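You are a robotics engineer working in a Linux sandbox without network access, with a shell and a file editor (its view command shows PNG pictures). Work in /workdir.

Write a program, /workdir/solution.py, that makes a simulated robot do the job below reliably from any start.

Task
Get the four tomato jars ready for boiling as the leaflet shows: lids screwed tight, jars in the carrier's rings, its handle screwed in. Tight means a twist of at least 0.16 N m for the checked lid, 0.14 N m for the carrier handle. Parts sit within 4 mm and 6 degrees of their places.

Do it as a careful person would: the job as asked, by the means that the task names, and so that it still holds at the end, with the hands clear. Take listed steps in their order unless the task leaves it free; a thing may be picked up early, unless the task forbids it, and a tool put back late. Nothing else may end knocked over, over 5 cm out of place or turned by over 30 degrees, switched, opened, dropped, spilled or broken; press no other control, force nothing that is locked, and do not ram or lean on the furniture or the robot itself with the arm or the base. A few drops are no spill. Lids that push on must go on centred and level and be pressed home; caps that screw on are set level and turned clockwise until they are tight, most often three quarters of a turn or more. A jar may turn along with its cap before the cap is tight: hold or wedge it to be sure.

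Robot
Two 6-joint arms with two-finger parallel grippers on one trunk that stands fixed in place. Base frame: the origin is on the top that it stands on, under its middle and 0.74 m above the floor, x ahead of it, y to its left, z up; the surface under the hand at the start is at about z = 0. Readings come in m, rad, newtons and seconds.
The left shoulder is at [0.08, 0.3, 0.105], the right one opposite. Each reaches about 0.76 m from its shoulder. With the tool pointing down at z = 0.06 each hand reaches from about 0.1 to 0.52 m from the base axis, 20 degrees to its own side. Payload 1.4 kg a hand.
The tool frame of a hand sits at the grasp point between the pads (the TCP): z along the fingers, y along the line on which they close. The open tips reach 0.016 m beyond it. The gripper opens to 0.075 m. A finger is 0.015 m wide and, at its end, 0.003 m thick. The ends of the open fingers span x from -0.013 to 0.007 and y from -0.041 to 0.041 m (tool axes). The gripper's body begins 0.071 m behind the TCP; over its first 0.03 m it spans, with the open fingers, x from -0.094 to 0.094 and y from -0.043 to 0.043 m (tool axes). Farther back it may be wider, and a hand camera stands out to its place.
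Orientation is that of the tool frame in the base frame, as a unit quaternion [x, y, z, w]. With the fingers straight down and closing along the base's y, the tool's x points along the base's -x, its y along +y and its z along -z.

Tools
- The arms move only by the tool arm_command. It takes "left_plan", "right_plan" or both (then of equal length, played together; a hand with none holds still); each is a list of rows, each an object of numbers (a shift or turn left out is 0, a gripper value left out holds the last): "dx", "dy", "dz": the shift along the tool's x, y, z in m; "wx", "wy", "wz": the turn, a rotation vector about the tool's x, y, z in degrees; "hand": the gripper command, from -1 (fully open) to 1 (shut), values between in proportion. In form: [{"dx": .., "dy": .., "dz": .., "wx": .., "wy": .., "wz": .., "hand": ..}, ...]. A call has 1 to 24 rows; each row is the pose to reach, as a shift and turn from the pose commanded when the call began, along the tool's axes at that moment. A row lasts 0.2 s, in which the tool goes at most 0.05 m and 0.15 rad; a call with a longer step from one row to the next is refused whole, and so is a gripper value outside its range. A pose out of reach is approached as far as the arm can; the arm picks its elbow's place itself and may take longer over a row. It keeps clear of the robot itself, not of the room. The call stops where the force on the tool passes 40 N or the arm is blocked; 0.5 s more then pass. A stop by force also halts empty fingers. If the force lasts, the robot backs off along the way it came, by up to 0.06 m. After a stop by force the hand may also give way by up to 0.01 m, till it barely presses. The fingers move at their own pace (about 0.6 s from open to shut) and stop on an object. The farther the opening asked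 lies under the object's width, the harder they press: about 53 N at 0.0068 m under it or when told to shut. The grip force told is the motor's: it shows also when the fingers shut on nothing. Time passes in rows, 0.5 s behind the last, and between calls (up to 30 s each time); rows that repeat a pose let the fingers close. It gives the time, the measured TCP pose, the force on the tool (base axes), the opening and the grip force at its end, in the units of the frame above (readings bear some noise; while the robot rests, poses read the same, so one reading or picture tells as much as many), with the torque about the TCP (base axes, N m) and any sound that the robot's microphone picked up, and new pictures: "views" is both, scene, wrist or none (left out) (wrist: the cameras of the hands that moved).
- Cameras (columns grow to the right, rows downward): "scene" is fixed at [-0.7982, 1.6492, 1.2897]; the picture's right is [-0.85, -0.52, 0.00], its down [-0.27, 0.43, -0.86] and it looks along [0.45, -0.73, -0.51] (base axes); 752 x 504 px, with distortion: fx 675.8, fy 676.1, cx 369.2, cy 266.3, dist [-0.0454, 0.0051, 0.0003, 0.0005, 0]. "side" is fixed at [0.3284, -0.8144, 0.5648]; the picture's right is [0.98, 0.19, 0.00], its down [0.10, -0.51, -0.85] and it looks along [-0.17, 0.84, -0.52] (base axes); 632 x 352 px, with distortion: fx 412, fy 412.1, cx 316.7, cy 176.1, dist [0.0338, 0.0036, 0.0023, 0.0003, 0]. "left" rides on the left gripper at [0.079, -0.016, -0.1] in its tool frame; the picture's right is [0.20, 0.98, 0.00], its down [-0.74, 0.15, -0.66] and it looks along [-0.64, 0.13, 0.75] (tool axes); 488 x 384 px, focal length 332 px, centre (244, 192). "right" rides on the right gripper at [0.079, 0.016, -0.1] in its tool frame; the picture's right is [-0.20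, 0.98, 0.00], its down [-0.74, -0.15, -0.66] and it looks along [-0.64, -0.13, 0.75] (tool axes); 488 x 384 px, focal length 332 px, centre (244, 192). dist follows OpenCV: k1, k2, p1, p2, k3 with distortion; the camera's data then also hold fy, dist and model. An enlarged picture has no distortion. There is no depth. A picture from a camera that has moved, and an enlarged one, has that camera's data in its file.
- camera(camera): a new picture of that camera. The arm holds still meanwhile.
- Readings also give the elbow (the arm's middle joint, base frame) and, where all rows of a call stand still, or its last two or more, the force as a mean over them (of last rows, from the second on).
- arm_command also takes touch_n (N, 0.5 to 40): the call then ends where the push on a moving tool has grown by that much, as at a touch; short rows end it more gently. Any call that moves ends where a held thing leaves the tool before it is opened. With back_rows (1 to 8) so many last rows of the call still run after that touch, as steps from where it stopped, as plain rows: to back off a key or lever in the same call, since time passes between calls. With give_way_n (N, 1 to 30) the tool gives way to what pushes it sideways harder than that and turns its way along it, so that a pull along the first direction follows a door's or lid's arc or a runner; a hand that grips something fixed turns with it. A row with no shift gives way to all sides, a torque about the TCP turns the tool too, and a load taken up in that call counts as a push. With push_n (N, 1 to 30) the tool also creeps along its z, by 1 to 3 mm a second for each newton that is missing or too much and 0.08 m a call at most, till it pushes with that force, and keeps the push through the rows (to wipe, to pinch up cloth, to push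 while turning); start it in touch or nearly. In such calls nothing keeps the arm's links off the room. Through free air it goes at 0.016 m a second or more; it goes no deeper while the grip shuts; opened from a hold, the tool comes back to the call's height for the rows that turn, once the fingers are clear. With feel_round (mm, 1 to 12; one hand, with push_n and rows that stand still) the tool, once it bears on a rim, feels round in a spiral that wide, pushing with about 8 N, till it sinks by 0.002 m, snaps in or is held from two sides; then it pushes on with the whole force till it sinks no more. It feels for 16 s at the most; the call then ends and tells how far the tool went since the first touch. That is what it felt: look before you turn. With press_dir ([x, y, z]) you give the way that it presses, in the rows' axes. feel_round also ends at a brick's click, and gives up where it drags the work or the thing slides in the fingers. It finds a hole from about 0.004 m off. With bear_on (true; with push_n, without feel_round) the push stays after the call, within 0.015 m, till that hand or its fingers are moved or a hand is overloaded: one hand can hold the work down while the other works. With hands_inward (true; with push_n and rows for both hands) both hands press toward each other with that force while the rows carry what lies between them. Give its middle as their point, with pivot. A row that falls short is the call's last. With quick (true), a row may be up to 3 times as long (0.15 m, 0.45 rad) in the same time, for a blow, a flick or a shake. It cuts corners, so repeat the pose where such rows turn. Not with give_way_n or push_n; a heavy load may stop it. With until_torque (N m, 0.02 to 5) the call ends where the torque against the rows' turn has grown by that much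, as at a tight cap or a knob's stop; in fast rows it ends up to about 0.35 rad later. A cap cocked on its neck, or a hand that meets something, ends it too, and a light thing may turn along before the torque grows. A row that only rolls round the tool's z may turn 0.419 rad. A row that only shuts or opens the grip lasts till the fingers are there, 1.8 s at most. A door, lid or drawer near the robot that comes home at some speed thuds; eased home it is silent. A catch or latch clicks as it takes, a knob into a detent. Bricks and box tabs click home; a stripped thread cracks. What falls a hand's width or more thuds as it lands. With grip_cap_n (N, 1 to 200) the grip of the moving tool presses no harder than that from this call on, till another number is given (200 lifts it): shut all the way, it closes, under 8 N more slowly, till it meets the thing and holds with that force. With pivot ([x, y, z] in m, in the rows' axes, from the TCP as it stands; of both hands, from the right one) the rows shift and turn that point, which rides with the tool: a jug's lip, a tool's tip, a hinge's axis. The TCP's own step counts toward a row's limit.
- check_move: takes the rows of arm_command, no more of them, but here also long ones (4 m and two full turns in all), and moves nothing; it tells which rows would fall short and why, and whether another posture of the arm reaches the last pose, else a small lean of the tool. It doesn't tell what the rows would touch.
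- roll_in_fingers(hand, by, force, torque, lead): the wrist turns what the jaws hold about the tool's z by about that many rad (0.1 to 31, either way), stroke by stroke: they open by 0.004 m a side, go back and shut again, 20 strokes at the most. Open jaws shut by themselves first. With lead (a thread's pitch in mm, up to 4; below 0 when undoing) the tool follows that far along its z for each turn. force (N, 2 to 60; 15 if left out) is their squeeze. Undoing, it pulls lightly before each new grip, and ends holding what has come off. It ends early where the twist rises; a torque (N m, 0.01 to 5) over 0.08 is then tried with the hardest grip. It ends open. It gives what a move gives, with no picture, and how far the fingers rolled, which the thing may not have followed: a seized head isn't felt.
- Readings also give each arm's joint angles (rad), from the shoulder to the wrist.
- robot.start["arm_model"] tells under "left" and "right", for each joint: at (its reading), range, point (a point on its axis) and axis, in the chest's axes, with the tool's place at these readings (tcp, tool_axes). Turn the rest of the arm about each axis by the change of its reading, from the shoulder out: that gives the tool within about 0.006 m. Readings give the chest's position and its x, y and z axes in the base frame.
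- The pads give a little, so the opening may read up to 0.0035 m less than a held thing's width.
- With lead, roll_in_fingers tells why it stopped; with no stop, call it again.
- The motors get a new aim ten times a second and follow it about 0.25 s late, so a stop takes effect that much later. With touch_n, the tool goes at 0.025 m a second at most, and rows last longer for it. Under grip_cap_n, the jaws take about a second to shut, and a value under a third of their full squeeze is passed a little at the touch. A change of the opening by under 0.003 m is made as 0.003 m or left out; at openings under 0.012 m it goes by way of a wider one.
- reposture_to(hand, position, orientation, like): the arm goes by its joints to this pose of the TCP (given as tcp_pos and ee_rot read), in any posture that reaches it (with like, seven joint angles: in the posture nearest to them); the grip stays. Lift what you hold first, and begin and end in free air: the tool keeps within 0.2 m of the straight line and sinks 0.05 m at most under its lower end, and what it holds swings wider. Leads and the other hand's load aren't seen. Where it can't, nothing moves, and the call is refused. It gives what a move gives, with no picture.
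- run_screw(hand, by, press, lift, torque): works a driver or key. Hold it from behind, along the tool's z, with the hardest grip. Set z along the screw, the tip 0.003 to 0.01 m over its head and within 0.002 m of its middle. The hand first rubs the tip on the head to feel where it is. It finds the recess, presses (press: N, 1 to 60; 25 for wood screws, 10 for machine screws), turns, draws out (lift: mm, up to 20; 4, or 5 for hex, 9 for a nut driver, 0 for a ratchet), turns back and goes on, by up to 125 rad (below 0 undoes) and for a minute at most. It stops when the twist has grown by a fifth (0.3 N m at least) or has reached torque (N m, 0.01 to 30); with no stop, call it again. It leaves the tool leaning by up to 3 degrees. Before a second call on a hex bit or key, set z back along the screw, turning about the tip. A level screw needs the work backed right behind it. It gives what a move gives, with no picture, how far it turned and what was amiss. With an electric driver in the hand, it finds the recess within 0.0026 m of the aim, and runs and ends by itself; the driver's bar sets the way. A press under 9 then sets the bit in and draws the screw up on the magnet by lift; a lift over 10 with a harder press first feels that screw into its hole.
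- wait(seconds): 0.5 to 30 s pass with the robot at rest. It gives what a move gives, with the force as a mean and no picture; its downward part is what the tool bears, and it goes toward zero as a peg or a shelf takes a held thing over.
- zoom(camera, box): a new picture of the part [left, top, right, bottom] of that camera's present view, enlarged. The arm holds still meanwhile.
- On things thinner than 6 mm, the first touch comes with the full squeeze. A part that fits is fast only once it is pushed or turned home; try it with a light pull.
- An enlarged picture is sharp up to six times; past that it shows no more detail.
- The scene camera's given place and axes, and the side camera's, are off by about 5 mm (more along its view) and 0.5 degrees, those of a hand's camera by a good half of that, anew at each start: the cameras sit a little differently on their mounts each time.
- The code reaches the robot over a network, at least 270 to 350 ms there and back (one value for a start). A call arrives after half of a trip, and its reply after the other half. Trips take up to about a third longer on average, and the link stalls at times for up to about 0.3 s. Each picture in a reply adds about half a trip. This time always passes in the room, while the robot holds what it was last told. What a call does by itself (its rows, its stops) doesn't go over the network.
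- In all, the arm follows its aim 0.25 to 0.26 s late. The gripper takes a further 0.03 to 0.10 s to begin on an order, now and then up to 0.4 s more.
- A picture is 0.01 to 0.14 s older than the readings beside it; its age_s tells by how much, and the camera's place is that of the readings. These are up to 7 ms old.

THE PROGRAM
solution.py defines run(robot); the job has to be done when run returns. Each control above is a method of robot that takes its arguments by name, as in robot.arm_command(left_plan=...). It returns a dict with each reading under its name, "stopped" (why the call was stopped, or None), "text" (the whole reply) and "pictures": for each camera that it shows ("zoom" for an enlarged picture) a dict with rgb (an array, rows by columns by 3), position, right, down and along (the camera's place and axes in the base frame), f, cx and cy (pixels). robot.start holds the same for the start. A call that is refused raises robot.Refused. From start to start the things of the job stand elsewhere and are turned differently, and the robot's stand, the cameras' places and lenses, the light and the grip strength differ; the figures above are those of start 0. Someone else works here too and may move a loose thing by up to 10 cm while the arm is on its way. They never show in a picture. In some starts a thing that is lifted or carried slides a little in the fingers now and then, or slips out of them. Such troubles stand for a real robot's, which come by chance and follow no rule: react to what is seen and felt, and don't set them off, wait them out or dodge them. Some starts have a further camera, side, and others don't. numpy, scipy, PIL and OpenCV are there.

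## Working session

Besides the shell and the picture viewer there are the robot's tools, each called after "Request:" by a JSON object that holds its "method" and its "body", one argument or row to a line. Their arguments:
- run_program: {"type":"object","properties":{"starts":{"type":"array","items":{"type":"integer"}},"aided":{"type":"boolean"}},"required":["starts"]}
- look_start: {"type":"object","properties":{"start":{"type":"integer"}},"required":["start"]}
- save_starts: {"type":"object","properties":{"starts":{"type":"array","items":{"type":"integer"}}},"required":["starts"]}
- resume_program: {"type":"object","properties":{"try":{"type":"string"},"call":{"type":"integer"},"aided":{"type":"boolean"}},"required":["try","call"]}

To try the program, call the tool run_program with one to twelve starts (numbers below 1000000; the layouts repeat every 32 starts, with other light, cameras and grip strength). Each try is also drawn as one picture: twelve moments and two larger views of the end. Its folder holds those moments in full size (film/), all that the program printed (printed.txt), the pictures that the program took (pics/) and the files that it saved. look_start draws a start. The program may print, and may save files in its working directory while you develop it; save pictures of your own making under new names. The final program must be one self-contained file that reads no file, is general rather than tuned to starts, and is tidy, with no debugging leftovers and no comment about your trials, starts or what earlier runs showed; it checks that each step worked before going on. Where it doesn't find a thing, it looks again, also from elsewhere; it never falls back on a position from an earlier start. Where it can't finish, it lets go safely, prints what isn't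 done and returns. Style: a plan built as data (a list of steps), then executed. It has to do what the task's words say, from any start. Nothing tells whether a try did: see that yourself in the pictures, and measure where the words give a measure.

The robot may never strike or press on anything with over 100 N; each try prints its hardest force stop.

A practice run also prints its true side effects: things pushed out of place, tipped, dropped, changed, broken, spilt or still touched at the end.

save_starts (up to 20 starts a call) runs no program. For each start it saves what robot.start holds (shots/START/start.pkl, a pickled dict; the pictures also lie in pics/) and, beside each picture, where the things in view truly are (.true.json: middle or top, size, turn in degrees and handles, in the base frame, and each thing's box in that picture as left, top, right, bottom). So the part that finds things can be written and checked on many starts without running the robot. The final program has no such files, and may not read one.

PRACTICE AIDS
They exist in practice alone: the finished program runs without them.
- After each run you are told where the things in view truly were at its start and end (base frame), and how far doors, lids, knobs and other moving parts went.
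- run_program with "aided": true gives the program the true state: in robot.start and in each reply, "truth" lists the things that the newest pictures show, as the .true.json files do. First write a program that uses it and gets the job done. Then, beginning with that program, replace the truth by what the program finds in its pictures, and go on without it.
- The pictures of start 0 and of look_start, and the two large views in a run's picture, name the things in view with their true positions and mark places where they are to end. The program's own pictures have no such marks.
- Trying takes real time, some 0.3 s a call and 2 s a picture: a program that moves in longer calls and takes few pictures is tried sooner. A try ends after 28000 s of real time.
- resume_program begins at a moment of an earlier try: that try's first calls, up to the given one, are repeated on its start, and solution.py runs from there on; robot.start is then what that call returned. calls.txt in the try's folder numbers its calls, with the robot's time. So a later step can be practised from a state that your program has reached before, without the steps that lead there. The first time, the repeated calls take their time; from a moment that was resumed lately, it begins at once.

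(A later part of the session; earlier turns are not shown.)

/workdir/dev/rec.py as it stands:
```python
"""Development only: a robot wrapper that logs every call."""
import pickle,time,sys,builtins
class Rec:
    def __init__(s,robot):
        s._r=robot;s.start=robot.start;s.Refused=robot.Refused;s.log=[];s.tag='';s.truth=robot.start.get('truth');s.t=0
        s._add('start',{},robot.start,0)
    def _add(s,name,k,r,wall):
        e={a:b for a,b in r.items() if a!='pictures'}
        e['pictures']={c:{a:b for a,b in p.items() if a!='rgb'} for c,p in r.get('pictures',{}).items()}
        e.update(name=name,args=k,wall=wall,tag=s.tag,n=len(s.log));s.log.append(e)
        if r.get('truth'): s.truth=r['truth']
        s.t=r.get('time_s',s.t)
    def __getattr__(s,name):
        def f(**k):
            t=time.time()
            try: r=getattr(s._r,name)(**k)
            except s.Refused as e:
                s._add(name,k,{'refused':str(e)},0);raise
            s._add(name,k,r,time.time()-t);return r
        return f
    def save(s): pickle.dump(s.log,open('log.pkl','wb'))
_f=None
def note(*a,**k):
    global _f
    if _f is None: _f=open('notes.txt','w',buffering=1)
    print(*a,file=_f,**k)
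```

```bash
cd /workdir && cat src/j_main.py
```

```text
from i_skill import *  # DEV
# ---------------------------------------------------------------------------
# The steps of the job
# ---------------------------------------------------------------------------

SET_HEIGHT = {JAR: PLATE_H + JAR_H / 2, LID: 0.091, HANDLE: 0.084}
TIGHT_HEIGHT = {LID: 0.087, HANDLE: 0.078}
LID_TURN, HANDLE_TURN = rad(280), rad(8 * 360)
LID_TORQUE, HANDLE_TORQUE = 0.3, 0.25  # N m, with a margin for the friction of the joints
STUD = "stud"
TRIES = 7


@contextlib.contextmanager
def reported(aim):
    """Print a trouble that comes up on the way to an aim, and go on."""
    try:
        yield
    except Trouble as trouble:
        print(f"Trying to {aim}: {trouble}.")
        trace("TROUBLE", aim, trouble)  # DEV


def seat_pose(cell, kind, seat):
    """Where a part is when it has just been set in its place."""
    if kind is LID:
        under = cell.seated(JAR, seat).at
    else:
        under = apply(cell.carrier, cell.rings[seat] if kind is JAR else np.zeros(3))
    return pose([*under[:2], SET_HEIGHT[kind]])


def open_seats(cell):
    """The kinds and seats that could take a part now."""
    seats = [(LID if cell.seated(JAR, k) else JAR, k) for k in range(len(RINGS)) if not cell.seated(LID, k)]
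    return seats or [(HANDLE, STUD)] * (not cell.seated(HANDLE, STUD))


def map_table(cell):
    """Find the carrier, calibrate both arms on it, and find all else."""
    for arm in cell.arms:
        arm.errors = ERROR_MEAN.copy()
        if arm.T[2, 3] < 0.15:
            arm.follow([arm.q, arm.q - [0, 0.35, 0, 0, 0, 0]])
    views = cell.survey(0.12 * (cell.surveys > 0))
    sightings = list(filter(None, (sight_carrier(view, [0.3, 0], 0.28) for view in views if view.q[0] > 0)))
    if not sightings:
        raise Trouble("did not find the carrier")
    guess = laid_flat(max(sightings, key=lambda sighting: sighting.holes.sum()).carrier())
    cell.carrier, sightings = calibrate(cell.arms, sightings, guess)
    cell.calibrate_arms(sightings)
    for arm in cell.arms:
        arm.white = white_of([view for view in views if view.arm is arm])
    for view in views:
        view.refresh()
    cell.leaflet = find_leaflet(views)
    if cell.leaflet is None:
        raise Trouble("did not find the leaflet")
    cell.boards, cell.trivets = find_boards(views), find_trivet(views)
    cell.rings = RINGS[np.argsort(-norm(apply(cell.carrier, RINGS) - foot("left")))]
    find_parts(cell, views)


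def find_parts(cell, views):
    """Find the loose parts in these pictures; while some are missing, in new ones from other places."""
    likely = [(kind, seat_pose(cell, kind, seat)) for kind, seat in open_seats(cell)]
    try:
        for shaken in (0.12, 0.2, None):
            if cell.take_stock(views, likely) or shaken is None:
                break
            views = cell.survey(shaken)
    finally:
        cell.mapped = True
    for kind, seat in open_seats(cell):
        for thing in cell.loose(kind):
            if norm(thing.at - seat_pose(cell, kind, seat)[:3, 3]) < 0.012:
                with reported(f"see if the {kind.name} has got to its place"):
                    confirm(cell, cell.nearer_arm(thing.at), thing, seat)


def choose(cell, kind, goal, rise=LIFT):
    """The loose part to take next: of those that are easy to bring, the one nearest to the carrier."""
    things = sorted(cell.loose(kind), key=lambda thing: norm(thing.at - cell.carrier[:3, 3]))
    if not things:
        raise Trouble(f"did not find a loose {kind.name}")
    costs = []
    for thing in things[:len(things) * (len(things) > 1)]:
        costs.append(first_move(cell, thing, goal[None], rise)[0])
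        if costs[-1] < (2.5 if norm(thing.at - cell.carrier[:3, 3]) < 0.16 else 1) * RELAY_COST:
            return thing
    return things[np.argmin(costs or [0])]


def confirm(cell, arm, thing, seat):
    """Look whether a part that was let go sits upright in its place."""
    place = seat_pose(cell, thing.kind, seat)
    thing.T, thing.seat = place, seat
    there = False
    try:
        seen = cell.inspect(arm, thing, 3)
        off = thing.at - place[:3, 3]
        there = (seen and norm(off[:2]) < (0.009 if thing.kind is HANDLE else 0.005) and angle(thing.T[:3, 2], Z) < 0.1
                 and (-0.005 < off[2] < 0.008 if thing.kind is JAR else -0.009 < off[2] < 0.004))
        trace("confirm", thing, seen, there, off * 1e3)  # DEV
    finally:
        thing.seat = seat if there else None
    if not there:
        raise Trouble(f"the {thing.kind.name} does not sit in its place")
    thing.T = pose([*thing.at[:2], place[2, 3]])


def measure(cell, arm, thing):
    """Measure anew where a seated part is, with the jar under a lid; returns the height that it was seen at."""
    stack = [(other, other.at[2]) for other in cell.things if other.seat == thing.seat]
    if not cell.inspect(arm, thing, 4):
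        thing.seat = None
        raise Trouble(f"the {thing.kind.name} is no longer where it was")
    trace("again", thing)  # DEV
    x, y, height = thing.at
    for other, z in stack:
        other.T = pose([x, y, z])
    return height


def measure_load(cell, arm):
    """Measure all four jars anew, and place the carrier by them."""
    tops = [cell.seated(LID, k) or cell.seated(JAR, k) for k in range(len(RINGS))]
    for top in tops:
        measure(cell, arm, top)
    places = np.array([top.at for top in tops]) * [1, 1, 0]
    cell.carrier = pose(places.mean(0), rot(2, np.arctan2(np.cross(cell.rings, places)[:, 2].sum(), (cell.rings * places).sum())))


def look_again(cell, arm, thing):
    """Measure a seated part anew, and the whole load if it has shifted."""
    was = thing.at
    height = measure(cell, arm, thing)
    if norm((thing.at - was)[:2]) > 0.0045 and thing.kind is not HANDLE:
        measure_load(cell, arm)
    return height


def follow_carrier(cell):
    """Look where the carrier stands now, until a picture shows it where it is expected."""
    seen = np.zeros((0, 1, 3))
    for _ in range(5):
        mark = Thing(LID, pose(apply(cell.carrier, cell.empty_rings().mean(0) + PLATE_H * Z)))
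        view = cell.look_at(cell.nearer_arm(mark.at), mark, lambda ways: 4 * ramp(angle(ways, seen), 0.3, 0.1).sum(0), (0.05, 0.15, 0.3), True)
        seen = np.r_[seen, [[view.T[:3, 3] - mark.at]]]
        was, (carrier, holes) = cell.carrier, cell.carrier_in(view)
        trace("ring", untwist(inv(was) @ carrier)[[0, 1, 5]] * [1e3, 1e3, 57], round(holes, 1))  # DEV
        if holes > 4:
            cell.move_carrier(carrier)
            if norm((carrier - was)[:3, 3]) < 0.008:
                return
    raise Trouble("the carrier is no longer where it was")


def seat_jar(cell, seat):
    follow_carrier(cell)
    place = seat_pose(cell, JAR, seat)
    arm = fetch(cell, choose(cell, JAR, place), place[None])
    T = bring_over(cell, arm, place[None])
    carrier, holes = cell.carrier_in(cell.view(arm))
    trace("under", untwist(inv(cell.carrier) @ carrier)[[0, 1, 5]] * [1e3, 1e3, 57], round(holes, 1))  # DEV
    if holes < -2 or holes > 4 and norm((carrier - cell.carrier)[:3, 3]) > 0.006:
        follow_carrier(cell)
        T = bring_over(cell, arm, seat_pose(cell, JAR, seat)[None])
    put_home(cell, arm, T, RING_TOP - PLATE_H)
    confirm(cell, arm, let_go(arm), seat)


def set_lid(cell, seat):
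    jar = cell.seated(JAR, seat)
    lid = choose(cell, LID, seat_pose(cell, LID, seat))
    look_again(cell, cell.nearer_arm(lid.at), jar)
    places = seat_pose(cell, LID, seat)[None]
    arm = fetch(cell, lid, places)
    put_home(cell, arm, bring_over(cell, arm, places, base=jar), 0.006)
    confirm(cell, arm, let_go(arm), seat)


def run_lid_down(cell, seat):
    """Pressed down, the jar stays still until the lid is nearly tight."""
    lid = cell.seated(LID, seat)
    lid.T = pose([*lid.at[:2], TIGHT_HEIGHT[LID]])
    arm = plan_strokes(cell, lid, LID_TURNS)[0]
    look_again(cell, arm, lid)
    screw(cell, lid, plan_strokes(cell, lid, LID_TURNS), LID_TURN - lid.turned, 20, 0.16)
    lid.down = True


def tighten_lid(cell, seat):
    """One hand holds the jar while the other turns the lid."""
    lid, jar = cell.seated(LID, seat), cell.seated(JAR, seat)
    look_again(cell, cell.nearer_arm(lid.at), lid)
    (helper, pinch, T), strokes = plan_held_strokes(cell, lid, jar)
    stand_before(cell, helper, pinch, T)
    take_hold(cell, helper, pinch, T, "jar")
    trace("pinched", jar, np.array([-unit(helper.T[:3, 2] * [1, 1, 0]) @ (helper.T - T)[:3, 3]]) * 1e3)  # DEV
    with cell.risking(T):
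        tight = screw(cell, lid, strokes, 2 * np.pi, 8, LID_TORQUE, helper)
    cell.park(cell.other(helper))
    open_fingers(helper, pinch)
    helper.glide(backed(T, pinch.back), 0.015)
    check_tight(cell, cell.other(helper), lid, tight)


def check_tight(cell, arm, thing, tight):
    """A part is tight if the torque ended its turning, and it is seen to be down on its seat."""
    if not tight:
        raise Trouble(f"the {thing.kind.name} turns on and on")
    if look_again(cell, arm, thing) > TIGHT_HEIGHT[thing.kind] + 0.003:
        raise Trouble(f"the {thing.kind.name} is not seen to be screwed home")
    thing.tight = True


def set_handle(cell, seat):
    rise = 0.095
    handle = choose(cell, HANDLE, seat_pose(cell, HANDLE, seat), rise)
    measure_load(cell, cell.nearer_arm(handle.at))
    places = seat_pose(cell, HANDLE, seat)[None]
    arm = fetch(cell, handle, places, rise)
    set_on_stud(cell, arm, bring_over(cell, arm, places, rise))
    confirm(cell, arm, let_go(arm), seat)


def tighten_handle(cell, seat):
    handle = cell.seated(HANDLE, seat)
    handle.T = pose([*handle.at[:2], (SET_HEIGHT[HANDLE] + TIGHT_HEIGHT[HANDLE]) / 2])
    arm = plan_strokes(cell, handle, KNOB_TURNS)[0]
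    look_again(cell, arm, handle)
    check_tight(cell, arm, handle, screw(cell, handle, plan_strokes(cell, handle, KNOB_TURNS), HANDLE_TURN, 5, HANDLE_TORQUE))


def unload(cell, arm):
    """Put what a hand holds on a free place; failing that, on whatever is under it."""
    thing = arm.held.thing
    for _ in range(3):
        with reported(f"put the {thing.kind.name} down"):
            if arm.held:
                arm.glide(room_above(cell, arm, arm.T, LIFT), 0.015)
                put_down(cell, arm, np.concatenate([free_places(cell, thing, upright, 150) for upright in (True, False)
                                                    if thing.kind is not (HANDLE if upright else LID)]))
    if arm.held:
        arm.lower(0)
        let_go(arm)


def clear_hands(cell):
    """Put down what is held, and draw both arms back."""
    for arm in cell.arms:
        with reported(f"clear the {arm.hand} hand"):
            if arm.held:
                unload(cell, arm)
            elif arm.T[2, 3] < 0.16:
                arm.set_grip(max(arm.width, min(arm.width + 0.016, OPENING)))
                ways = np.array([backed(arm.T, 0.05), backed(arm.T, 0.025), raised(arm.T, 0.03), arm.T])
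                arm.glide(ways[np.argmax(arm.reach(ways)[1] > 0.01)], 0.015)
    for arm in cell.arms:
        with reported(f"draw the {arm.hand} arm back"):
            cell.park(arm)


def recover(cell):
    """After a trouble, empty the hands and look over the whole table again."""
    clear_hands(cell)
    if cell.rings is None:
        return
    cell.mapped = False
    views = cell.survey()
    if len(cell.empty_rings()):
        carrier, hits, misses = max((track_carrier(view, cell.carrier, cell.empty_rings()) for view in views), key=lambda found: found[1])
        carrier = carrier if hits > 5 else None
    else:
        carrier = find_full_carrier(views, cell.carrier)
    trace("carrier", None if carrier is None else untwist(inv(cell.carrier) @ carrier)[[0, 1, 5]] * [1e3, 1e3, 57])  # DEV
    if carrier is not None and norm((carrier - cell.carrier)[:3, 3]) > 0.012:
        cell.move_carrier(carrier)
    find_parts(cell, views)


class Step:
    def __init__(self, name, act, done, *args):
        self.name, self.act, self.done, self.args = name, act, done, args
        self.tries = 0


def make_plan():
    def is_(kind, state):
        return lambda cell, seat: bool(getattr(cell.seated(kind, seat), state, False))
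    plan = [Step("find the carrier and the parts", map_table, lambda cell: cell.rings is not None)]
    plan += [Step(f"stand jar {k + 1} in its ring", seat_jar, is_(JAR, "upright"), k) for k in range(4)]
    for k in range(4):
        plan += [Step(f"set lid {k + 1} on its jar", set_lid, is_(LID, "upright"), k),
                 Step(f"screw lid {k + 1} down", run_lid_down, is_(LID, "down"), k),
                 Step(f"tighten lid {k + 1}", tighten_lid, is_(LID, "tight"), k)]
    return plan + [Step("set the handle on its stud", set_handle, is_(HANDLE, "upright"), STUD),
                   Step("screw the handle tight", tighten_handle, is_(HANDLE, "tight"), STUD)]


def carry_out(cell, plan):
    """Do the first step that is not done, again and again; returns the steps that remain."""
    while True:
        remaining = [step for step in plan if not step.done(cell, *step.args)]
        if not remaining or remaining[0].tries == TRIES:
            return remaining
        step = remaining[0]
        step.tries += 1
        trace("STEP", step.name)  # DEV
        with reported(step.name):
            step.act(cell, *step.args)
            continue
        with reported("find the parts again"):
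            recover(cell)


def run(robot):
    cell = Cell(robot)
    remaining = carry_out(cell, make_plan())
    clear_hands(cell)
    print("Not done: " + "; ".join(step.name for step in remaining) if remaining else "All done.")
```

```bash
cd /workdir && cat src/g_cell.py src/h_plan.py
```

```text
from f_find import *  # DEV
def trace(*words): pass  # DEV
# ---------------------------------------------------------------------------
# What is known of the table, and moving and looking about over it
# ---------------------------------------------------------------------------

PARK = np.array([-0.9, -0.6, 1.7, 1.45, 1.57, 0])
SURVEY = np.array([[-1.33, -0.68, 1.97, 1.41, 1.83, -1.48], [-0.56, -0.57, 1.98, 1.42, 2.14, -1.89],
                   [-1.22, -0.18, 1.71, 1.39, 0.71, 1.70], [-1.07, -0.67, 2.19, 1.27, 1.20, 1.86],
                   [-1.01, -0.58, 1.83, 1.33, 1.09, 1.33], [-0.08, -0.79, 2.16, 1.43, 1.20, 1.80],
                   [0.21, -0.20, 1.36, 1.43, 1.18, 1.78], [0.32, -0.32, 1.69, 1.43, 1.10, 1.72],
                   [0.43, 0.21, 1.35, 1.44, 0.75, 1.77], [0.60, -0.66, 1.91, 1.30, 1.57, 1.60],
                   [0.93, -0.39, 1.70, 1.20, 1.45, 1.90]])
BODY = np.array([[*foot(hand)[:2], z, 0.042] for hand in SIDE for z in (0.02, 0.06, 0.1)] + [[0, 0, 0.03, 0.055]]
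                + [[-0.28 * z, 0, 0.06 + z, 0.045] for z in np.arange(0, 0.3, 0.05)])
SKIM = 0.005  # flat supports count as this much lower, since fingertips have to come close to them


def robot_spheres(hand, q, width):
    centres, radii = arm_spheres(hand, q)
    tool = hand_spheres(hand, width)
    return np.column_stack([np.r_[centres, apply(forward(hand, q), tool[:, :3])], np.r_[radii, tool[:, 3]]])


def robot_shape(hand, q, width, spare=0.01):
    """What the other arm has to keep clear of; the robot itself asks for more room round the elbow."""
    spheres = robot_spheres(hand, q, width)
    spheres[3:13, 3] += [0.05] + 9 * [spare]
    return balls(spheres)


class Cell:
    def __init__(self, robot):
        self.arms = [Arm(robot, hand) for hand in SIDE]
        self.carrier = self.leaflet = self.rings = None
        self.boards, self.trivets, self.things, self.misses = [], [], [], []
        self.mapped, self.surveys = False, 0
        self.rng = np.random.default_rng(0)

    def other(self, arm):
        return self.arms[arm is self.arms[0]]

    def nearer_arm(self, point):
        return min(self.arms, key=lambda arm: norm(point - foot(arm.hand)))

    def loose(self, kind):
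        return [thing for thing in self.things if thing.kind is kind and thing.seat is None]

    def seated(self, kind, seat):
        return next((thing for thing in self.things if thing.kind is kind and thing.seat == seat), None)

    def empty_rings(self):
        return self.rings[[self.seated(JAR, k) is None for k in range(len(RINGS))]]

    def move_carrier(self, carrier):
        for thing in self.things:
            if thing.seat is not None:
                thing.T = pose(apply(carrier @ inv(self.carrier), thing.at))
        self.carrier = carrier

    def carrier_in(self, view):
        """The carrier's pose as the holes of its empty rings show it, and how many more of them show than fail to."""
        for thing in self.things:
            view.hide(thing.spheres())
        carrier, hits, misses = track_carrier(view, self.carrier, self.empty_rings())
        return carrier, hits - misses

    @contextlib.contextmanager
    def risking(self, T):
        """Remember a tool pose if the work there goes wrong."""
        try:
            yield
        except Trouble:
            self.misses.append(T)
            raise

    def bad_luck(self, T):
        """A cost for tool poses like those at which something went wrong."""
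        return sum(3 * ramp(norm(T[:, :3, 3] - miss[:3, 3]), 0.03, 0.01) * ramp(norm((T - miss)[:, :3, :2]).sum(1), 0.8, 0.3)
                   for miss in self.misses) + np.zeros(len(T))

    def supports(self):
        return [level(-SKIM)] + [box(T, [*-BOARD_HALF, -0.1], [*BOARD_HALF, BOARD_H - SKIM]) for T in self.boards]

    def obstacles(self, skip=()):
        front, half = (pose(0.44 * X), 0.4) if self.leaflet is None else (self.leaflet, 0.22)
        shapes = MAST + [box(front @ pose(-0.003 * X, rot(1, 0.45)), [0, -half, -0.1], [0.3, half, 0.3])]
        shapes += [box(T, [0, -TRIVET_HALF, 0], [0.18, TRIVET_HALF, TRIVET_H]) for T in self.trivets]
        shapes += [cylinder(T @ pose(PEG_AT * X), 0.003, 0, 0.022) for T in self.boards if T[1, 3] < self.carrier[1, 3]]
        if self.carrier is not None:
            shapes += [cylinder(self.carrier, PLATE_R, -0.1, PLATE_H - SKIM)]
            shapes += [cylinder(self.carrier @ pose(ring), RING_R - 0.002, 0, RING_TOP - 0.002) for ring in RINGS]
        return shapes + [shape for thing in self.things if thing not in skip for shape in thing.shapes()]

    def shapes(self, arm, skip=(), parked=False):
        """All that an arm has to keep clear of; until the table is mapped, that is the whole height of a jar."""
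        other = self.other(arm)
        shapes = [robot_shape(other.hand, PARK if parked else other.q, other.width, 0.02), cylinder(pose(foot(other.hand)), 0.065, -0.1, 0.04)]
        if not self.mapped:
            shapes.append(lambda p: np.maximum(p[..., 2] - 0.1, 0.135 - norm(p[..., :2] - foot(arm.hand)[:2])))
        return shapes + self.supports() + self.obstacles([*skip, arm.held and arm.held.thing])

    def go(self, arm, goal, width=None, margin=0.022):
        """Move an arm, with what it holds, to these joint angles; an empty hand goes to this width."""
        width = None if arm.held else width
        if np.abs(arm.q - goal).max() < 0.02 and width is None:
            return
        load = arm.held.grip.carrying(arm.held.thing.kind) if arm.held else NOTHING
        space = Space(arm, self.shapes(arm) + [level(0.012)], max(arm.width, width or 0), load)
        for margin in margin + np.array([0, 0.02, 0.04]):
            way = space.route(arm.q, goal, margin, self.rng) or space.route(arm.q, goal, 0.01, self.rng)
            if way and arm.follow(way, grip=None if width is None else 1 - 2 * width / OPENING):
                return
        raise NoWay(f"found no free way for the {arm.hand} arm")

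    def park(self, arm):
        if np.abs(arm.q - PARK).max() > 0.15:
            self.go(arm, PARK, OPENING)

    def view(self, arm, at=None, radius=0.0):
        view = arm.look(at, radius)
        other = self.other(arm)
        view.hide(np.vstack([BODY, robot_spheres(arm.hand, arm.q, arm.width)[8:13], robot_spheres(other.hand, other.q, other.width)]))
        return view

    def viewpoints(self, arm, point, distances, slants):
        """Joint angles from which the camera has a point in the free part of its picture, and its places."""
        round_ = rad(np.arange(0, 360, 15))
        side, slant, distance, roll = grid(round_, slants, distances, round_)
        cameras = pose(point) @ turn(2, side) @ turn(1, np.pi - slant) @ pose(-distance[:, None] * Z) @ turn(2, roll - side)
        q, slack = arm.reach(cameras @ turn(0, -0.25) @ inv(arm.mount))
        return q[slack > 0.06], cameras[slack > 0.06, :3, 3]

    def vantage(self, arm, point, top, distances, slants, shapes, screens, dislike):
        """How flawed the best view of a point is, and its joint angles, clear of the shapes; None if there are none.

        Flaws are screens before its top, and the dislike for the direction from the point to the camera."""
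        q, eyes = self.viewpoints(arm, point, distances, slants)
        if arm.held or not len(q):
            return np.inf, None
        sight = top + unit(eyes - top)[:, None] * np.arange(0.03, min(distances), 0.015)[:, None]
        flaw = dislike(unit(eyes - point)) + 10 * ramp(np.minimum.reduce([shape(sight).min(1) for shape in screens]), 0.025, 0) ** 2
        cost = flaw + norm((q - arm.q) * [1, 1, 1, 0.7, 0.7, 0.4]) + 8 * norm(eyes - point)
        space = Space(arm, shapes + [level(0.03)])
        for part in np.array_split(np.argsort(cost + self.rng.uniform(0, 0.2, len(q))), len(q) // 200 + 1):
            free = part[space.clearance(q[part]) > 0.02]
            if len(free):
                return flaw[free[0]], q[free[0]]
        return np.inf, None

    def look_at(self, arm, thing, dislike, slants=(0.15, 0.35, 0.55), wide=False, worst=np.inf):
        """A picture of a thing, by this arm and from close by if that gives a good one."""
        top = thing.at + thing.upright * thing.kind.half * Z
        below = [other for other in self.things if other is thing or other.seat is not None and other.seat == thing.seat]
        screens = self.obstacles(below) + [cylinder(pose(foot(hand)), 0.045, -0.1, 0.04) for hand in SIDE]
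        ranges = ((0.28, 0.31) if wide else (0.19, 0.24, 0.3), slants), ((0.27, 0.33, 0.38), (*slants, slants[-1] + 0.15))
        options = []
        for arm, choices in itertools.product((arm, self.other(arm)), ranges):
            flaw, q = self.vantage(arm, thing.at, top, *choices, self.shapes(arm, parked=True), screens, dislike)
            if flaw < worst:
                options.append((flaw + 0.6 * len(options), arm, q))
            if flaw < 2.5:
                break
        if not options:
            raise NoWay(f"found no place from which to see the {thing.kind.name}")
        _, arm, q = min(options, key=lambda option: option[0])
        self.park(self.other(arm))
        self.go(arm, q, OPENING)
        return self.view(arm, None if wide else thing.at, thing.kind.half + 0.05)

    def inspect(self, arm, thing, tries=2):
        """Fit a thing to close pictures from two sides; tells whether it is there."""
        views, good = [], []
        telling = np.eye(3) if thing.upright else thing.T[:3, :2]
        while len(good) < 2 and len(views) < tries + len(good):
            seen = np.reshape([view.T[:3, 3] - thing.at for view in views], (-1, 1, 3)) @ telling
            views.append(self.look_at(arm, thing, lambda ways: 4 * ramp(angle(ways @ telling, seen), 0.6, 0.2).sum(0)))
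            if len(views) > 1:
                guess = Thing(thing.kind, thing.T)
                good, score = refit(guess, views)
                trace("inspect", guess, len(views), len(good), round(score, 2))  # DEV
        if len(good) < 2:
            return False
        thing.T, thing.views = guess.T, good
        if thing.kind is JAR and not thing.upright and not thing.mouth_seen:
            self.find_mouth(arm, thing)
        return True

    def find_mouth(self, arm, jar):
        """Look at the ends of a lying jar, as far as they can be seen: the tomato shows bright only through its mouth."""
        ends, glows, views = [jar.T[:3, 2], -jar.T[:3, 2]], [0.0, 0.0], []
        for k, end in enumerate(ends):
            with contextlib.suppress(NoWay):
                if max(glows) < 0.1:
                    views.append(self.look_at(arm, jar, lambda ways: 8 * ramp(ways @ end, 0.7, 0.4), (0.55, 0.75, 0.95), worst=6.5))
                    glows[k] = glow(views[-1], jar.at + 0.03 * end) - 0.58
        if max(glows) > -0.03 and np.ptp(glows) > 0.06:
            jar.T, jar.mouth_seen = frame(jar.at, ends[np.argmax(glows)]), True
            jar.views = refit(jar, jar.views + views, within=0.008)[0]
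        trace("mouth", jar, jar.mouth_seen, np.array(glows) * 100)  # DEV

    def survey(self, shaken=0.0):
        """Pictures of the whole table from both arms; shaken moves the places that they are taken from."""
        views, self.surveys = [], self.surveys + 1
        for arm in self.arms:
            self.park(self.other(arm))
            space = Space(arm, self.shapes(arm))
            for q in np.clip(SURVEY + self.rng.normal(0, shaken, SURVEY.shape), Q_MIN + 0.08, Q_MAX - 0.08):
                with contextlib.suppress(NoWay):
                    if space.clearance(q)[0] > 0.015:
                        self.go(arm, q, OPENING, 0.03)
                        views.append(self.view(arm))
        return views

    def calibrate_arms(self, sightings):
        """Show each camera the empty carrier in many more postures, and fit the arms' errors."""
        centre, taken = self.carrier[:3, 3], []
        for arm in self.arms[::-1]:
            self.park(self.other(arm))
            q = self.viewpoints(arm, centre, (0.27, 0.32, 0.38), (0.1, 0.3, 0.5, 0.65))[0]
            q = q[Space(arm, self.shapes(arm)).clearance(q) > 0.03]
            chosen, apart = [], q[:, 5] + 9
            while len(chosen) < min(8, len(q)):
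                chosen.append(q[apart.argmax()])
                apart = np.minimum(apart, norm((q - chosen[-1]) * [1, 1, 1, 1, 1, 0.5]))
            for goal in sorted(chosen, key=lambda q: -q[5]):
                with contextlib.suppress(NoWay):
                    self.go(arm, goal, margin=0.025)
                    taken += filter(None, [sight_carrier(self.view(arm, centre, 0.115), centre)])
        self.carrier, agreeing = calibrate(self.arms, sightings + taken, self.carrier)
        trace("calibrated", len(sightings), len(taken), len(agreeing))  # DEV
        if min(sum(sighting.view.arm is arm for sighting in agreeing) for arm in self.arms) < 4:
            raise Trouble("saw the carrier too seldom to calibrate the arms")
        if len(agreeing) < len(sightings + taken) - 2:
            raise Trouble("the pictures of the carrier do not agree")

    def take_stock(self, views, likely):
        """Find the loose parts anew, also at likely places; doubtful ones get a close look. Tells whether all are known."""
        def allowed(points):
            local = apply(inv(self.leaflet), points.reshape(-1, 3)).reshape(points.shape)
            return ((local[..., 0] < 0) | (np.abs(local[..., 1]) > 0.23)) & (points[..., 0] < 0.6)

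        def wanted(thing):
            return (sum(other.kind is thing.kind for other in self.things) < thing.kind.count
                    and all(thing.gap_to(other) > 0.4 * min(thing.kind.radius, thing.kind.half) for other in self.things))
        self.things = [thing for thing in self.things if thing.seat is not None]
        found = [(refit(thing, views)[1], thing) for thing in candidates(views, allowed) + [Thing(*pair) for pair in likely]]
        for score, thing in sorted(found, key=lambda pair: -pair[0]):
            with contextlib.suppress(NoWay):
                if score > 0.1 and wanted(thing) and (score > 0.55 or self.inspect(self.nearer_arm(thing.at), thing) and wanted(thing)):
                    self.things.append(thing)
                    trace("found", thing, round(score, 2))  # DEV
        return len(self.things) == JAR.count + LID.count + HANDLE.count
from g_cell import *  # DEV
# ---------------------------------------------------------------------------
# Grips, and choosing which arm takes a part how, and where to
# ---------------------------------------------------------------------------


class Grip:
    """The tool's pose on a part, up to a turn about the part's axis, with its cost at any place and at a seat."""

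    def __init__(self, lean, height, depth, width, back, cost=0.0, seat_cost=np.inf, play=0.016):
        self.T = pose(height * Z) @ turn(1, np.pi - rad(lean)) @ pose([0.003, 0, -depth])
        self.height, self.width, self.back, self.cost, self.seat_cost = height, width, back, cost, seat_cost
        self.opening = width + play

    def carrying(self, kind):
        return np.column_stack([apply(inv(self.T), kind.spheres[:, :3]), kind.spheres[:, 3]])

    def as_it_lies(self, T):
        """This grip on a part seen at T in the tool's frame; the pads centre it between them."""
        axis = T[:3, 2] * [1, 0, 1]
        middle = apply(T, self.height * Z) * [1, 0, 1] - self.height * unit(axis)
        grip = copy.copy(self)
        grip.T = inv(pose(middle, rot(1, np.arctan2(axis[0], axis[2]))))
        return grip


def tip_grip(lean, height, past, width, cost):
    """A slanting grip with the fingertips at a height, and their foremost corners only so far past the part's axis."""
    short = 0.01 * np.cos(rad(lean)) - past
    return Grip(lean, height - short / np.tan(rad(abs(lean))), TIP + short / np.sin(rad(abs(lean))), width, 0.035, cost, play=0.009)


class Held:
    def __init__(self, thing, grip):
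        self.thing, self.grip = thing, grip


GRIPS = {
    JAR: [Grip(lean, 0.014, 0, 2 * JAR_R, 0.06, abs(lean) / 200, (lean / 32) ** 2) for lean in (0, 10, -10, 20, -20, 30, 38, 45)]
    + [Grip(lean, 0.008, 0, 2 * JAR_R, 0.055, 0.25) for lean in (-35, 50, 55, 60, -48, -55)]
    + [Grip(sign * lean, 0, 0, 2 * JAR_R, 0.055, 0.1) for lean in (70, 90, 110, 125, 135) for sign in (1, -1)],
    LID: [Grip(lean, 0.008 * abs(np.sin(rad(lean))), 0.0125, 2 * LID_R, 0.035, (lean / 45) ** 2, (lean / 26) ** 2)
          for lean in (0, 10, -10, 20, -20, 30, -30, 40, -38)],
    HANDLE: [Grip(lean, 0.057, 0.005, 2 * KNOB_R, 0.04, 0.1, 0.0) for lean in (48, 56, 64, 72, 80, 90, -48, -56)]
    + [Grip(sign * lean, 0.012, 0.009, 2 * ROD_R, 0.04, 0.1) for lean in (55, 72, 90, 108, 125) for sign in (1, -1)],
}
CRAMPED_GRIPS = {
    JAR: [Grip(lean, 0.018, 0, 2 * JAR_R, 0.06, 0.8, (lean / 32) ** 2, 0.009) for lean in range(-30, 50, 10)]
    + [Grip(sign * lean, height, depth, 2 * JAR_R, 0.05, 0.6 + 20 * abs(height), play=0.01) for sign in (1, -1)
       for lean in (50, 60, 75, 90, 105, 120, 130) for height in (-0.02, -0.01, 0, 0.01, 0.017) for depth in (0, 0.008)],
    LID: [Grip(lean, 0.008 * abs(np.sin(rad(lean))), 0.0135, 2 * LID_R, 0.03, 0.8 + (lean / 45) ** 2, (lean / 26) ** 2, 0.008)
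          for lean in range(-40, 45, 5)],
    HANDLE: [Grip(sign * lean, height, 0.01, 2 * ROD_R, 0.04, 0.6, play=0.012)
             for sign in (1, -1) for lean in (50, 70, 90, 110, 130) for height in (-0.025, -0.005, 0.025)],
}
# Grips for turning, and for holding a jar still in its ring.
LID_TURNS = [Grip(lean, height, 0.0112, 2 * LID_R, 0.025, (lean / 40) ** 2 + cost, play=0.012)
             for height, cost, leans in [(0.002, 0, (0, 8, -8, 15, -15, 22, -22, 30, -30, 38, 45, 52)), (0.005, 0.7, (38, 45, 52, 59))]
             for lean in leans] + [tip_grip(lean, -0.004, 0.004, 2 * LID_R, (lean / 40) ** 2 + 1.5) for lean in (45, 52, 59)]
KNOB_TURNS = [Grip(lean, 0.058, 0.004, 2 * KNOB_R, 0.03, (lean / 30) ** 2) for lean in (0, 10, 20, 30, 40, 50)]
PINCHES = [tip_grip(lean, height, past, 2 * JAR_R, (66 - abs(lean)) / 50 + (lean > 0) + cost)
           for lean in (-38, -45, -52, -59, -66, 52, 59, 66) for height in (-0.009, -0.004, 0.002, 0.01, 0.015)
           for past, cost in ((0.006, 0), (0.002, 2), (-0.002, 6))]
AROUND = turn(2, rad(np.arange(0, 360, 7.5)))
LIFT = 0.04
RELAY_COST = 2.0


def lifted(T, by):
    """Poses higher by this much; close to an arm's foot, whose shoulder overhangs, also farther from it."""
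    away = (T[..., :3, 3] - np.where(T[..., 1:2, 3] > 0, foot("left"), foot("right"))) * [1, 1, 0]
    return pose(by * Z + np.minimum(by, LIFT) * ramp(norm(away), 0.15, 0.12)[..., None] * unit(away)) @ T


def holds(cell, arm, thing, places, grip, rise=LIFT):
    """For each place of a part, the best tool pose of a grip and its cost.

    The open hand has to get there along its fingers, and the part has to be able to rise from there.
    A plan keeps some room to spare, since the part will not sit in the fingers quite as planned."""
    least_slack, least_clear = (0.01, 0.001) if arm.held else (0.035, 0.004)
    T = (places[:, None] @ AROUND @ grip.T).reshape(-1, 4, 4)
    cost = np.where((T[:, 2, 2] < 0.1) & (np.abs(T[:, 2, 1]) < 0.45), grip.cost + 2 * np.abs(T[:, 2, 1]) ** 2, np.inf)
    shapes = cell.shapes(arm, [thing], parked=True)
    empty, loaded = Space(arm, shapes, grip.opening), Space(arm, shapes, grip.width, grip.carrying(thing.kind))
    stages = [(T, empty), (backed(T, grip.back), empty), (lifted(T, rise), loaded)]
    for poses, _ in stages:
        live = np.isfinite(cost)
        slack = arm.reach(poses[live])[1]
        cost[live] += np.where(slack > least_slack, 0.15 * ramp(slack, 0.25, 0.03), np.inf)
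    for poses, space in stages:
        live = np.isfinite(cost)
        if live.any():
            clear = space.clearance(inverse(arm.hand, poses[live])[0])
            cost[live] += np.where(clear > least_clear, 0.65 * ramp(clear, 0.014, 0.001), np.inf)
    cost = (cost + cell.bad_luck(T)).reshape(len(places), -1)
    best = cost.argmin(1) + len(AROUND) * np.arange(len(places))
    return T[best], cost.min(1)


def free_places(cell, thing, upright, most):
    """Poses at which a part could rest on the table or a board, well clear of all else."""
    kind = thing.kind
    sides = [T[1, 3] for T in cell.boards] + [cell.carrier[1, 3]]
    x, y, heading = grid(np.arange(0.12, 0.45, 0.025), np.arange(min(sides) - 0.08, max(sides) + 0.08, 0.025),
                         [0] if upright else rad(np.arange(0, 360, 20)))
    height = kind.half if upright else (kind.body[0][0] + kind.body[-1][0]) / 2
    slope = 0 if upright else np.pi / 2 - (kind.body[0][0] - kind.body[-1][0]) / (1.6 * kind.half)
    T = pose(np.column_stack([x, y, np.full(len(x), height)])) @ turn(2, heading) @ turn(1, slope)
    centres, radii = apply(T, kind.spheres[:, :3]), kind.spheres[:, 3]
    shapes = cell.obstacles([thing]) + [cylinder(pose(foot(hand)), 0.09, -0.2, 0) for hand in SIDE]
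    shapes.append(cylinder(cell.carrier, PLATE_R + 0.01, 0, 0.2))
    good = np.minimum.reduce([(shape(centres) - radii).min(1) for shape in shapes]) > 0.015
    for board in cell.boards:
        outside = box(board, [*-BOARD_HALF, -1], [*BOARD_HALF, 1])(centres)
        on = (outside + radii).max(1) < -0.003
        good &= on | ((outside - radii).min(1) > 0.01)
        T[on, 2, 3] += BOARD_H
    return cell.rng.permutation(T[good])[:most]


def first_move(cell, thing, goals, rise=LIFT, seat=True):
    """The cheapest way to bring a part to one of the goals, putting it down twice at most on the way.

    Returns its cost, and the arm, grip and place of its first move; the place is None for a goal."""
    def costs(ways, places, rise=LIFT):
        return np.array([holds(cell, arm, thing, places, grip, rise)[1] for arm, grip in ways]).T
    ways = list(itertools.product(cell.arms, GRIPS[thing.kind]))
    start = costs(ways, thing.T[None])[0]
    if start.min() > 0.7:
        more = list(itertools.product(cell.arms, CRAMPED_GRIPS[thing.kind]))
        cramped = costs(more, thing.T[None])[0]
        keep = [k for k in np.argsort(cramped)[:10] if np.isfinite(cramped[k])]
        ways, start = ways + [more[k] for k in keep], np.r_[start, cramped[keep]]
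    end = costs(ways, goals, rise).min(0) + [grip.seat_cost if seat else 0 for _, grip in ways]
    direct = start + end + 2 * RELAY_COST * (seat and thing.kind is JAR and not thing.upright)
    best = direct.min(), *ways[direct.argmin()], None
    places, table = np.zeros((0, 4, 4)), np.zeros((0, len(ways)))
    useful = [k for k in range(len(ways)) if np.isfinite(min(start[k], end[k]))]
    for upright, most, enough in ((True, 60, 1.4 * RELAY_COST), (False, 150, 2.4 * RELAY_COST)):
        if best[0] < enough or thing.kind is (HANDLE if upright else LID) or np.isinf(max(start.min(), end.min())):
            continue
        more = free_places(cell, thing, upright, most)
        if not len(more):
            continue
        part = np.full((len(more), len(ways)), np.inf)
        tried = range(len(ways)) if thing.kind is JAR and not thing.upright else useful
        part[:, tried] = costs([ways[k] for k in tried], more)
        places, table = np.r_[places, more], np.r_[table, part]
        onward = (table + end).min(1) + RELAY_COST
        onward = np.minimum(onward, (table + (table + onward[:, None]).min(0)).min(1) + RELAY_COST)
        total = start + table + onward[:, None]
        place, way = np.unravel_index(total.argmin(), total.shape)
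        if total.min() < best[0]:
            best = total.min(), *ways[way], places[place]
    return best


class Round:
    """The poses of one arm in one grip all round an upright part, clockwise, with their clearance."""
    STEP = np.pi / 32

    def __init__(self, cell, thing, arm, grip):
        self.arm, self.grip = arm, grip
        self.T = pose(thing.at) @ turn(2, -self.STEP * np.arange(64)) @ grip.T
        stack = [other for other in cell.things if other.seat == thing.seat]
        space = Space(arm, cell.shapes(arm, stack, parked=True), grip.opening)
        q, clear = zip(space.rate(raised(self.T, -0.003), 0.04), space.rate(backed(self.T, grip.back), 0.02))
        self.clear, self.cost = np.minimum(*clear), grip.cost + cell.bad_luck(self.T)
        self.stages = [(inverse(arm.hand, self.T)[0], grip.width - 0.002), (q[0], grip.opening), (q[1], grip.opening)]

    def best_stroke(self, enough, other=None):
        """The cost of its handiest stroke, clear of the other arm's shape, and its arm, grip, first pose and length."""
        clear = self.clear.copy()
        for q, width in self.stages:
            live = clear > 0.004
            if other is not None and live.any():
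                clear[live] = np.minimum(clear[live], Space(self.arm, [other], width).clearance(q[live]) + 0.004)
        steps = np.arange(enough + 1)
        least = np.minimum.accumulate(clear[(np.arange(64)[:, None] + steps) % 64], 1)
        cost = 2 * enough / np.maximum(steps, 1) - 2 + 1.5 * ramp(least, 0.014, 0.004) + 8 * ramp(least, 0.008, 0.004) ** 2
        cost = np.where((least > 0.004) & (steps > 2), cost + self.cost[:, None], np.inf)
        first, steps = np.unravel_index(cost.argmin(), cost.shape)
        return cost.min(), (self.arm, self.grip, self.T[first], steps * self.STEP)


def plan_strokes(cell, thing, grips):
    """The arm, grip, first pose and length (rad) of the strokes with which to screw a part down."""
    cost, strokes = min((Round(cell, thing, arm, grip).best_stroke(22) for arm in cell.arms for grip in grips),
                        key=lambda pair: pair[0])
    if np.isinf(cost):
        raise Trouble(f"no arm has room to turn the {thing.kind.name}")
    return strokes


def plan_held_strokes(cell, lid, jar):
    """The arm, grip and pose with which to hold a jar still, and the strokes of the other arm on its lid."""
    pinches = [(around.cost[k] + ramp(around.clear[k], 0.012, 0.003), around, k)
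               for around in (Round(cell, jar, arm, grip) for arm in cell.arms for grip in PINCHES)
               for k in np.nonzero(around.clear > 0.003)[0]]
    turns = [Round(cell, lid, arm, grip) for arm in cell.arms for grip in LID_TURNS]
    least, best = np.inf, None
    for cost, pinch, k in sorted(pinches, key=lambda entry: entry[0]):
        if cost > least - 0.3:
            break
        other = robot_shape(pinch.arm.hand, inverse(pinch.arm.hand, pinch.T[k])[0], pinch.grip.width - 0.002)
        for around in turns:
            if around.arm is not pinch.arm and cost + around.grip.cost < least:
                more, strokes = around.best_stroke(6, other)
                if cost + more < least:
                    least, best = cost + more, ((pinch.arm, pinch.grip, pinch.T[k]), strokes)
    if best is None:
        raise Trouble("the hands have no room to hold the jar and turn its lid")
    trace("turning", round(least, 2), len(pinches))  # DEV
    return best
```

```bash
cd /workdir && cat dev/devrun.py dev/x10.py dev/build.py dev/ed.py dev/ll.py
```

```text
"""Development only: runs the job with logs, and can go on from a saved step."""
import os,sys,pickle,time,traceback,glob,io
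import g_cell,h_plan,i_skill,j_main
from j_main import *
from rec import *
np.set_printoptions(precision=1,suppress=True,linewidth=250)
G={}
NAMES={'JAR':JAR,'LID':LID,'HANDLE':HANDLE}
class P(pickle.Pickler):
    def persistent_id(s,o):
        if isinstance(o,Rec): return 'robot'
        if isinstance(o,Kind): return o.name.upper()
        if isinstance(o,Sighting): return 'none'
class U(pickle.Unpickler):
    def persistent_load(s,k): return G.get('robot') if k=='robot' else NAMES.get(k)
def true_of(t):
    r=G['robot'];c=[x for x in (r.truth or []) if x['name'].split()[-1]==t.kind.name]
    if not c: return ''
    x=min(c,key=lambda x:norm(t.at-x['centre']));return f" err{(t.at-x['centre'])*1e3} tt{x['tilt']} ty{x['yaw']:.0f}"
def fmt(w,prev):
    if isinstance(w,Thing): return f"{w.kind.name}{(w.at*1e3).round().astype(int)} t{np.degrees(angle(w.T[:3,2],Z)):.0f} h{np.degrees(np.arctan2(w.T[1,2],w.T[0,2])):.0f}"+true_of(w)
    if isinstance(w,Arm): return f"{w.hand[0]}{w.T[:3,3]*1e3} F{w.force} M{w.torque[2]:.2f} w{w.width*1e3:.1f} g{w.grip_force:.0f}"
    if isinstance(w,np.ndarray) and w.shape==(4,4) and isinstance(prev,Arm): return f"off{(prev.T-w)[:3,3]*1e3} {np.degrees(norm(untwist(inv(w)@prev.T)[3:])):.1f}deg"
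    if isinstance(w,str) and '\n' in w: return ' | '.join(l for l in w.split('\n') if not l.startswith(('left_','right_','time_s','chest','truth','right joints','left joints')))[:400]
    if isinstance(w,tuple): return ' '.join(str(np.round(np.asarray(x)*1e3).astype(int)) for x in w)
    return str(w)
def trace(*words):
    r=G['robot'];n=G['base']+len(r.log)-1
    note(f"{r.t:6.1f} c{n} v{len(G['views'])}",*[fmt(w,p) for w,p in zip(words,(None,)+words)])
    if words[0] in('STEP','MARK'):
        with open(f'state_{r.t:.1f}.pkl','wb') as f: P(f).dump((G['cell'],n))
        save()
def save():
    G['robot'].save();pickle.dump(G['views'],open('views.pkl','wb'))
for m in (g_cell,h_plan,i_skill,j_main): m.trace=trace
_view=Cell.view
def view(s,arm,*a):
    v=_view(s,arm,*a);G['views'].append(dict(hand=arm.hand,q=v.q,f=v.f,centre=v.centre,width=v.width,load=v.load,T=v.T,tool=v.tool,white=arm.white,n=len(G['robot'].log)-1,truth=G['robot'].truth,free=cv2.imencode('.png',v.free)[1],jpg=cv2.imencode('.jpg',v.rgb,[1,97,cv2.IMWRITE_JPEG_SAMPLING_FACTOR,cv2.IMWRITE_JPEG_SAMPLING_FACTOR_444])[1]));return v
Cell.view=view
def begin(robot):
    r=G['robot']=Rec(robot);G['views']=[];G['base']=0
    if robot.start.get('time_s',1)==0: cell=Cell(r)
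    else:
        no=os.getcwd().split('start')[-1];f=min(sorted(glob.glob(f"/workdir/runs/*_start{no}/state_*.pkl"))[::-1],key=lambda f:abs(float(f.split('state_')[1][:-4])-robot.start['time_s']));note('from',f,robot.start['time_s'])
        cell,G['base']=U(open(f,'rb')).load()
    G['cell']=cell;return cell
def runner(job):
    def run(robot):
        cell=begin(robot)
        try: job(cell)
        except Exception: print(traceback.format_exc()[-600:]);note(traceback.format_exc())
        save();print('t %.0f cpu %.0f'%(G['robot'].t,time.process_time()))
    return run
@runner
def run(cell):
    remaining=carry_out(cell,make_plan());trace('MARK');clear_hands(cell)
    print("Not done from: "+remaining[0].name if remaining else "All done.")
from devrun import *
_put=i_skill.put_home
def put(cell,arm,T,rim):
    r=(0.002+0.003*cell.rng.uniform()) if arm.held.thing.kind is LID else 0.005*(cell.rng.uniform()<.35)
    trace('offset',round(r*1e3,1));_put(cell,arm,pose(r*CIRCLE[cell.rng.integers(48)])@T,rim)
j_main.put_home=put
def ladder(cell, thing, strokes, most, push, torque, helper=None):
    if not helper: return i_skill.screw(cell, thing, strokes, most, push, torque, helper)
    arm, grip, first, length = strokes
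    trace("strokes", arm.hand, round(float(np.degrees(np.arctan2(grip.T[0, 2], -grip.T[2, 2])))), round(float(np.degrees(length))))
    stand_before(cell, arm, grip, first, not helper)
    take_hold(cell, arm, grip, first, thing.kind.name)
    for torque in (.3,.3,.3,.45,.45,.6,.8,1.1,1.5,2.2):
        turned, stopped = stroke(arm, grip, length, SLOW, push, torque)
        trace('LAD',torque,arm.reply['text'],helper)
        open_fingers(arm, grip, push);helper.take_readings(arm.reply)
        if helper.width<.048: break
        arm.play(about(thing.at, np.linspace(-turned, 0, int(abs(turned) / 0.135) + 2)) @ first)
        arm.settle(first, 0.001)
        close_fingers(arm, grip, thing.kind.name)
    raise SystemError
j_main.screw=ladder;j_main.TRIES=2
@runner
def run(cell):
    p=make_plan();k=int(os.getcwd().split('start')[-1])%2
    carry_out(cell,p[:5]+p[5:17:3]+p[6+3*k:8+3*k])
import glob,sys,re
parts=[]
for f in sorted(glob.glob('/workdir/src/[a-j]_*.py')):
    parts.append(''.join(l for l in open(f) if not l.rstrip().endswith('# DEV')).strip('\n'))
s='\n\n\n'.join(parts)+'\n'
assert 'trace(' not in s
compile(s,'solution.py','exec')
open('/workdir/final.py','w').write(s)
if sys.argv[1]=='final': open('/workdir/solution.py','w').write(s)
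else: open('/workdir/solution.py','w').write(f"import sys\nsys.path[:0]=['/workdir/src','/workdir/dev']\nfrom {sys.argv[1]} import run\n")
print(len(s.split('\n')),'lines')
def sub(f,a,b):
    f='/workdir/src/'+f+'.py';s=open(f).read();assert s.count(a)==1,(f,a,s.count(a));open(f,'w').write(s.replace(a,b))
def cut(f,a,b,new):
    f='/workdir/src/'+f+'.py';s=open(f).read();i=s.index(a);j=s.index(b,i) if b else len(s);open(f,'w').write(s[:i]+new+s[j:])
# lid landings: true offset lid-jar after each call
import pickle,sys,glob,re,numpy as np
np.set_printoptions(precision=0,suppress=True,linewidth=250)
for d in sorted(glob.glob(f'/workdir/runs/{sys.argv[1]}_start*')):
    L=pickle.load(open(d+'/log.pkl','rb'));N=[l for l in open(d+'/notes.txt') if len(l.split())>3 and l.split()[1][0]=='c'];b=int(N[0].split()[1][1:]) if 'STEP' in N[0] else 0;on=False
    def st(n,p):
        a,j=[min([x for x in L[n]['truth'] if x['name'].endswith(k)],key=lambda x:np.linalg.norm(p-x['centre']),default=dict(centre=[0,0,0],tilt=0)) for k in('lid','jar')]
        return '%d,%d z%.0f t%d'%(*np.round((np.array(a['centre'])-j['centre'])[:2]*1e3),a['centre'][2]*1e3,a['tilt'])+(' j%d'%j['tilt'] if j['tilt'] else '')
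    for l in N:
        w=l.split();n=int(w[1][1:])-b
        if w[3]=='plan': on=w[4].startswith('lid') and w[-1]=='None';g=w[-3][0]+w[-2];o=[];h=w[-3];off=''
        if not on: continue
        if w[3]=='offset': off=w[4]
        if w[3] in('hover','down','felt','sunk'):
            p=np.array(L[n][h+'_tcp_pos']);o.append(st(n,p)+('' if w[3]=='hover' else ' h'+re.search(r'off\[([^]]*)\]',l)[1].split()[2]))
        if w[3]=='confirm':
            on=False;print(d.split('start')[-1],g,off,' | '.join(o),'OK' if 'True True' in l else 'BAD '+st(n,p))
```

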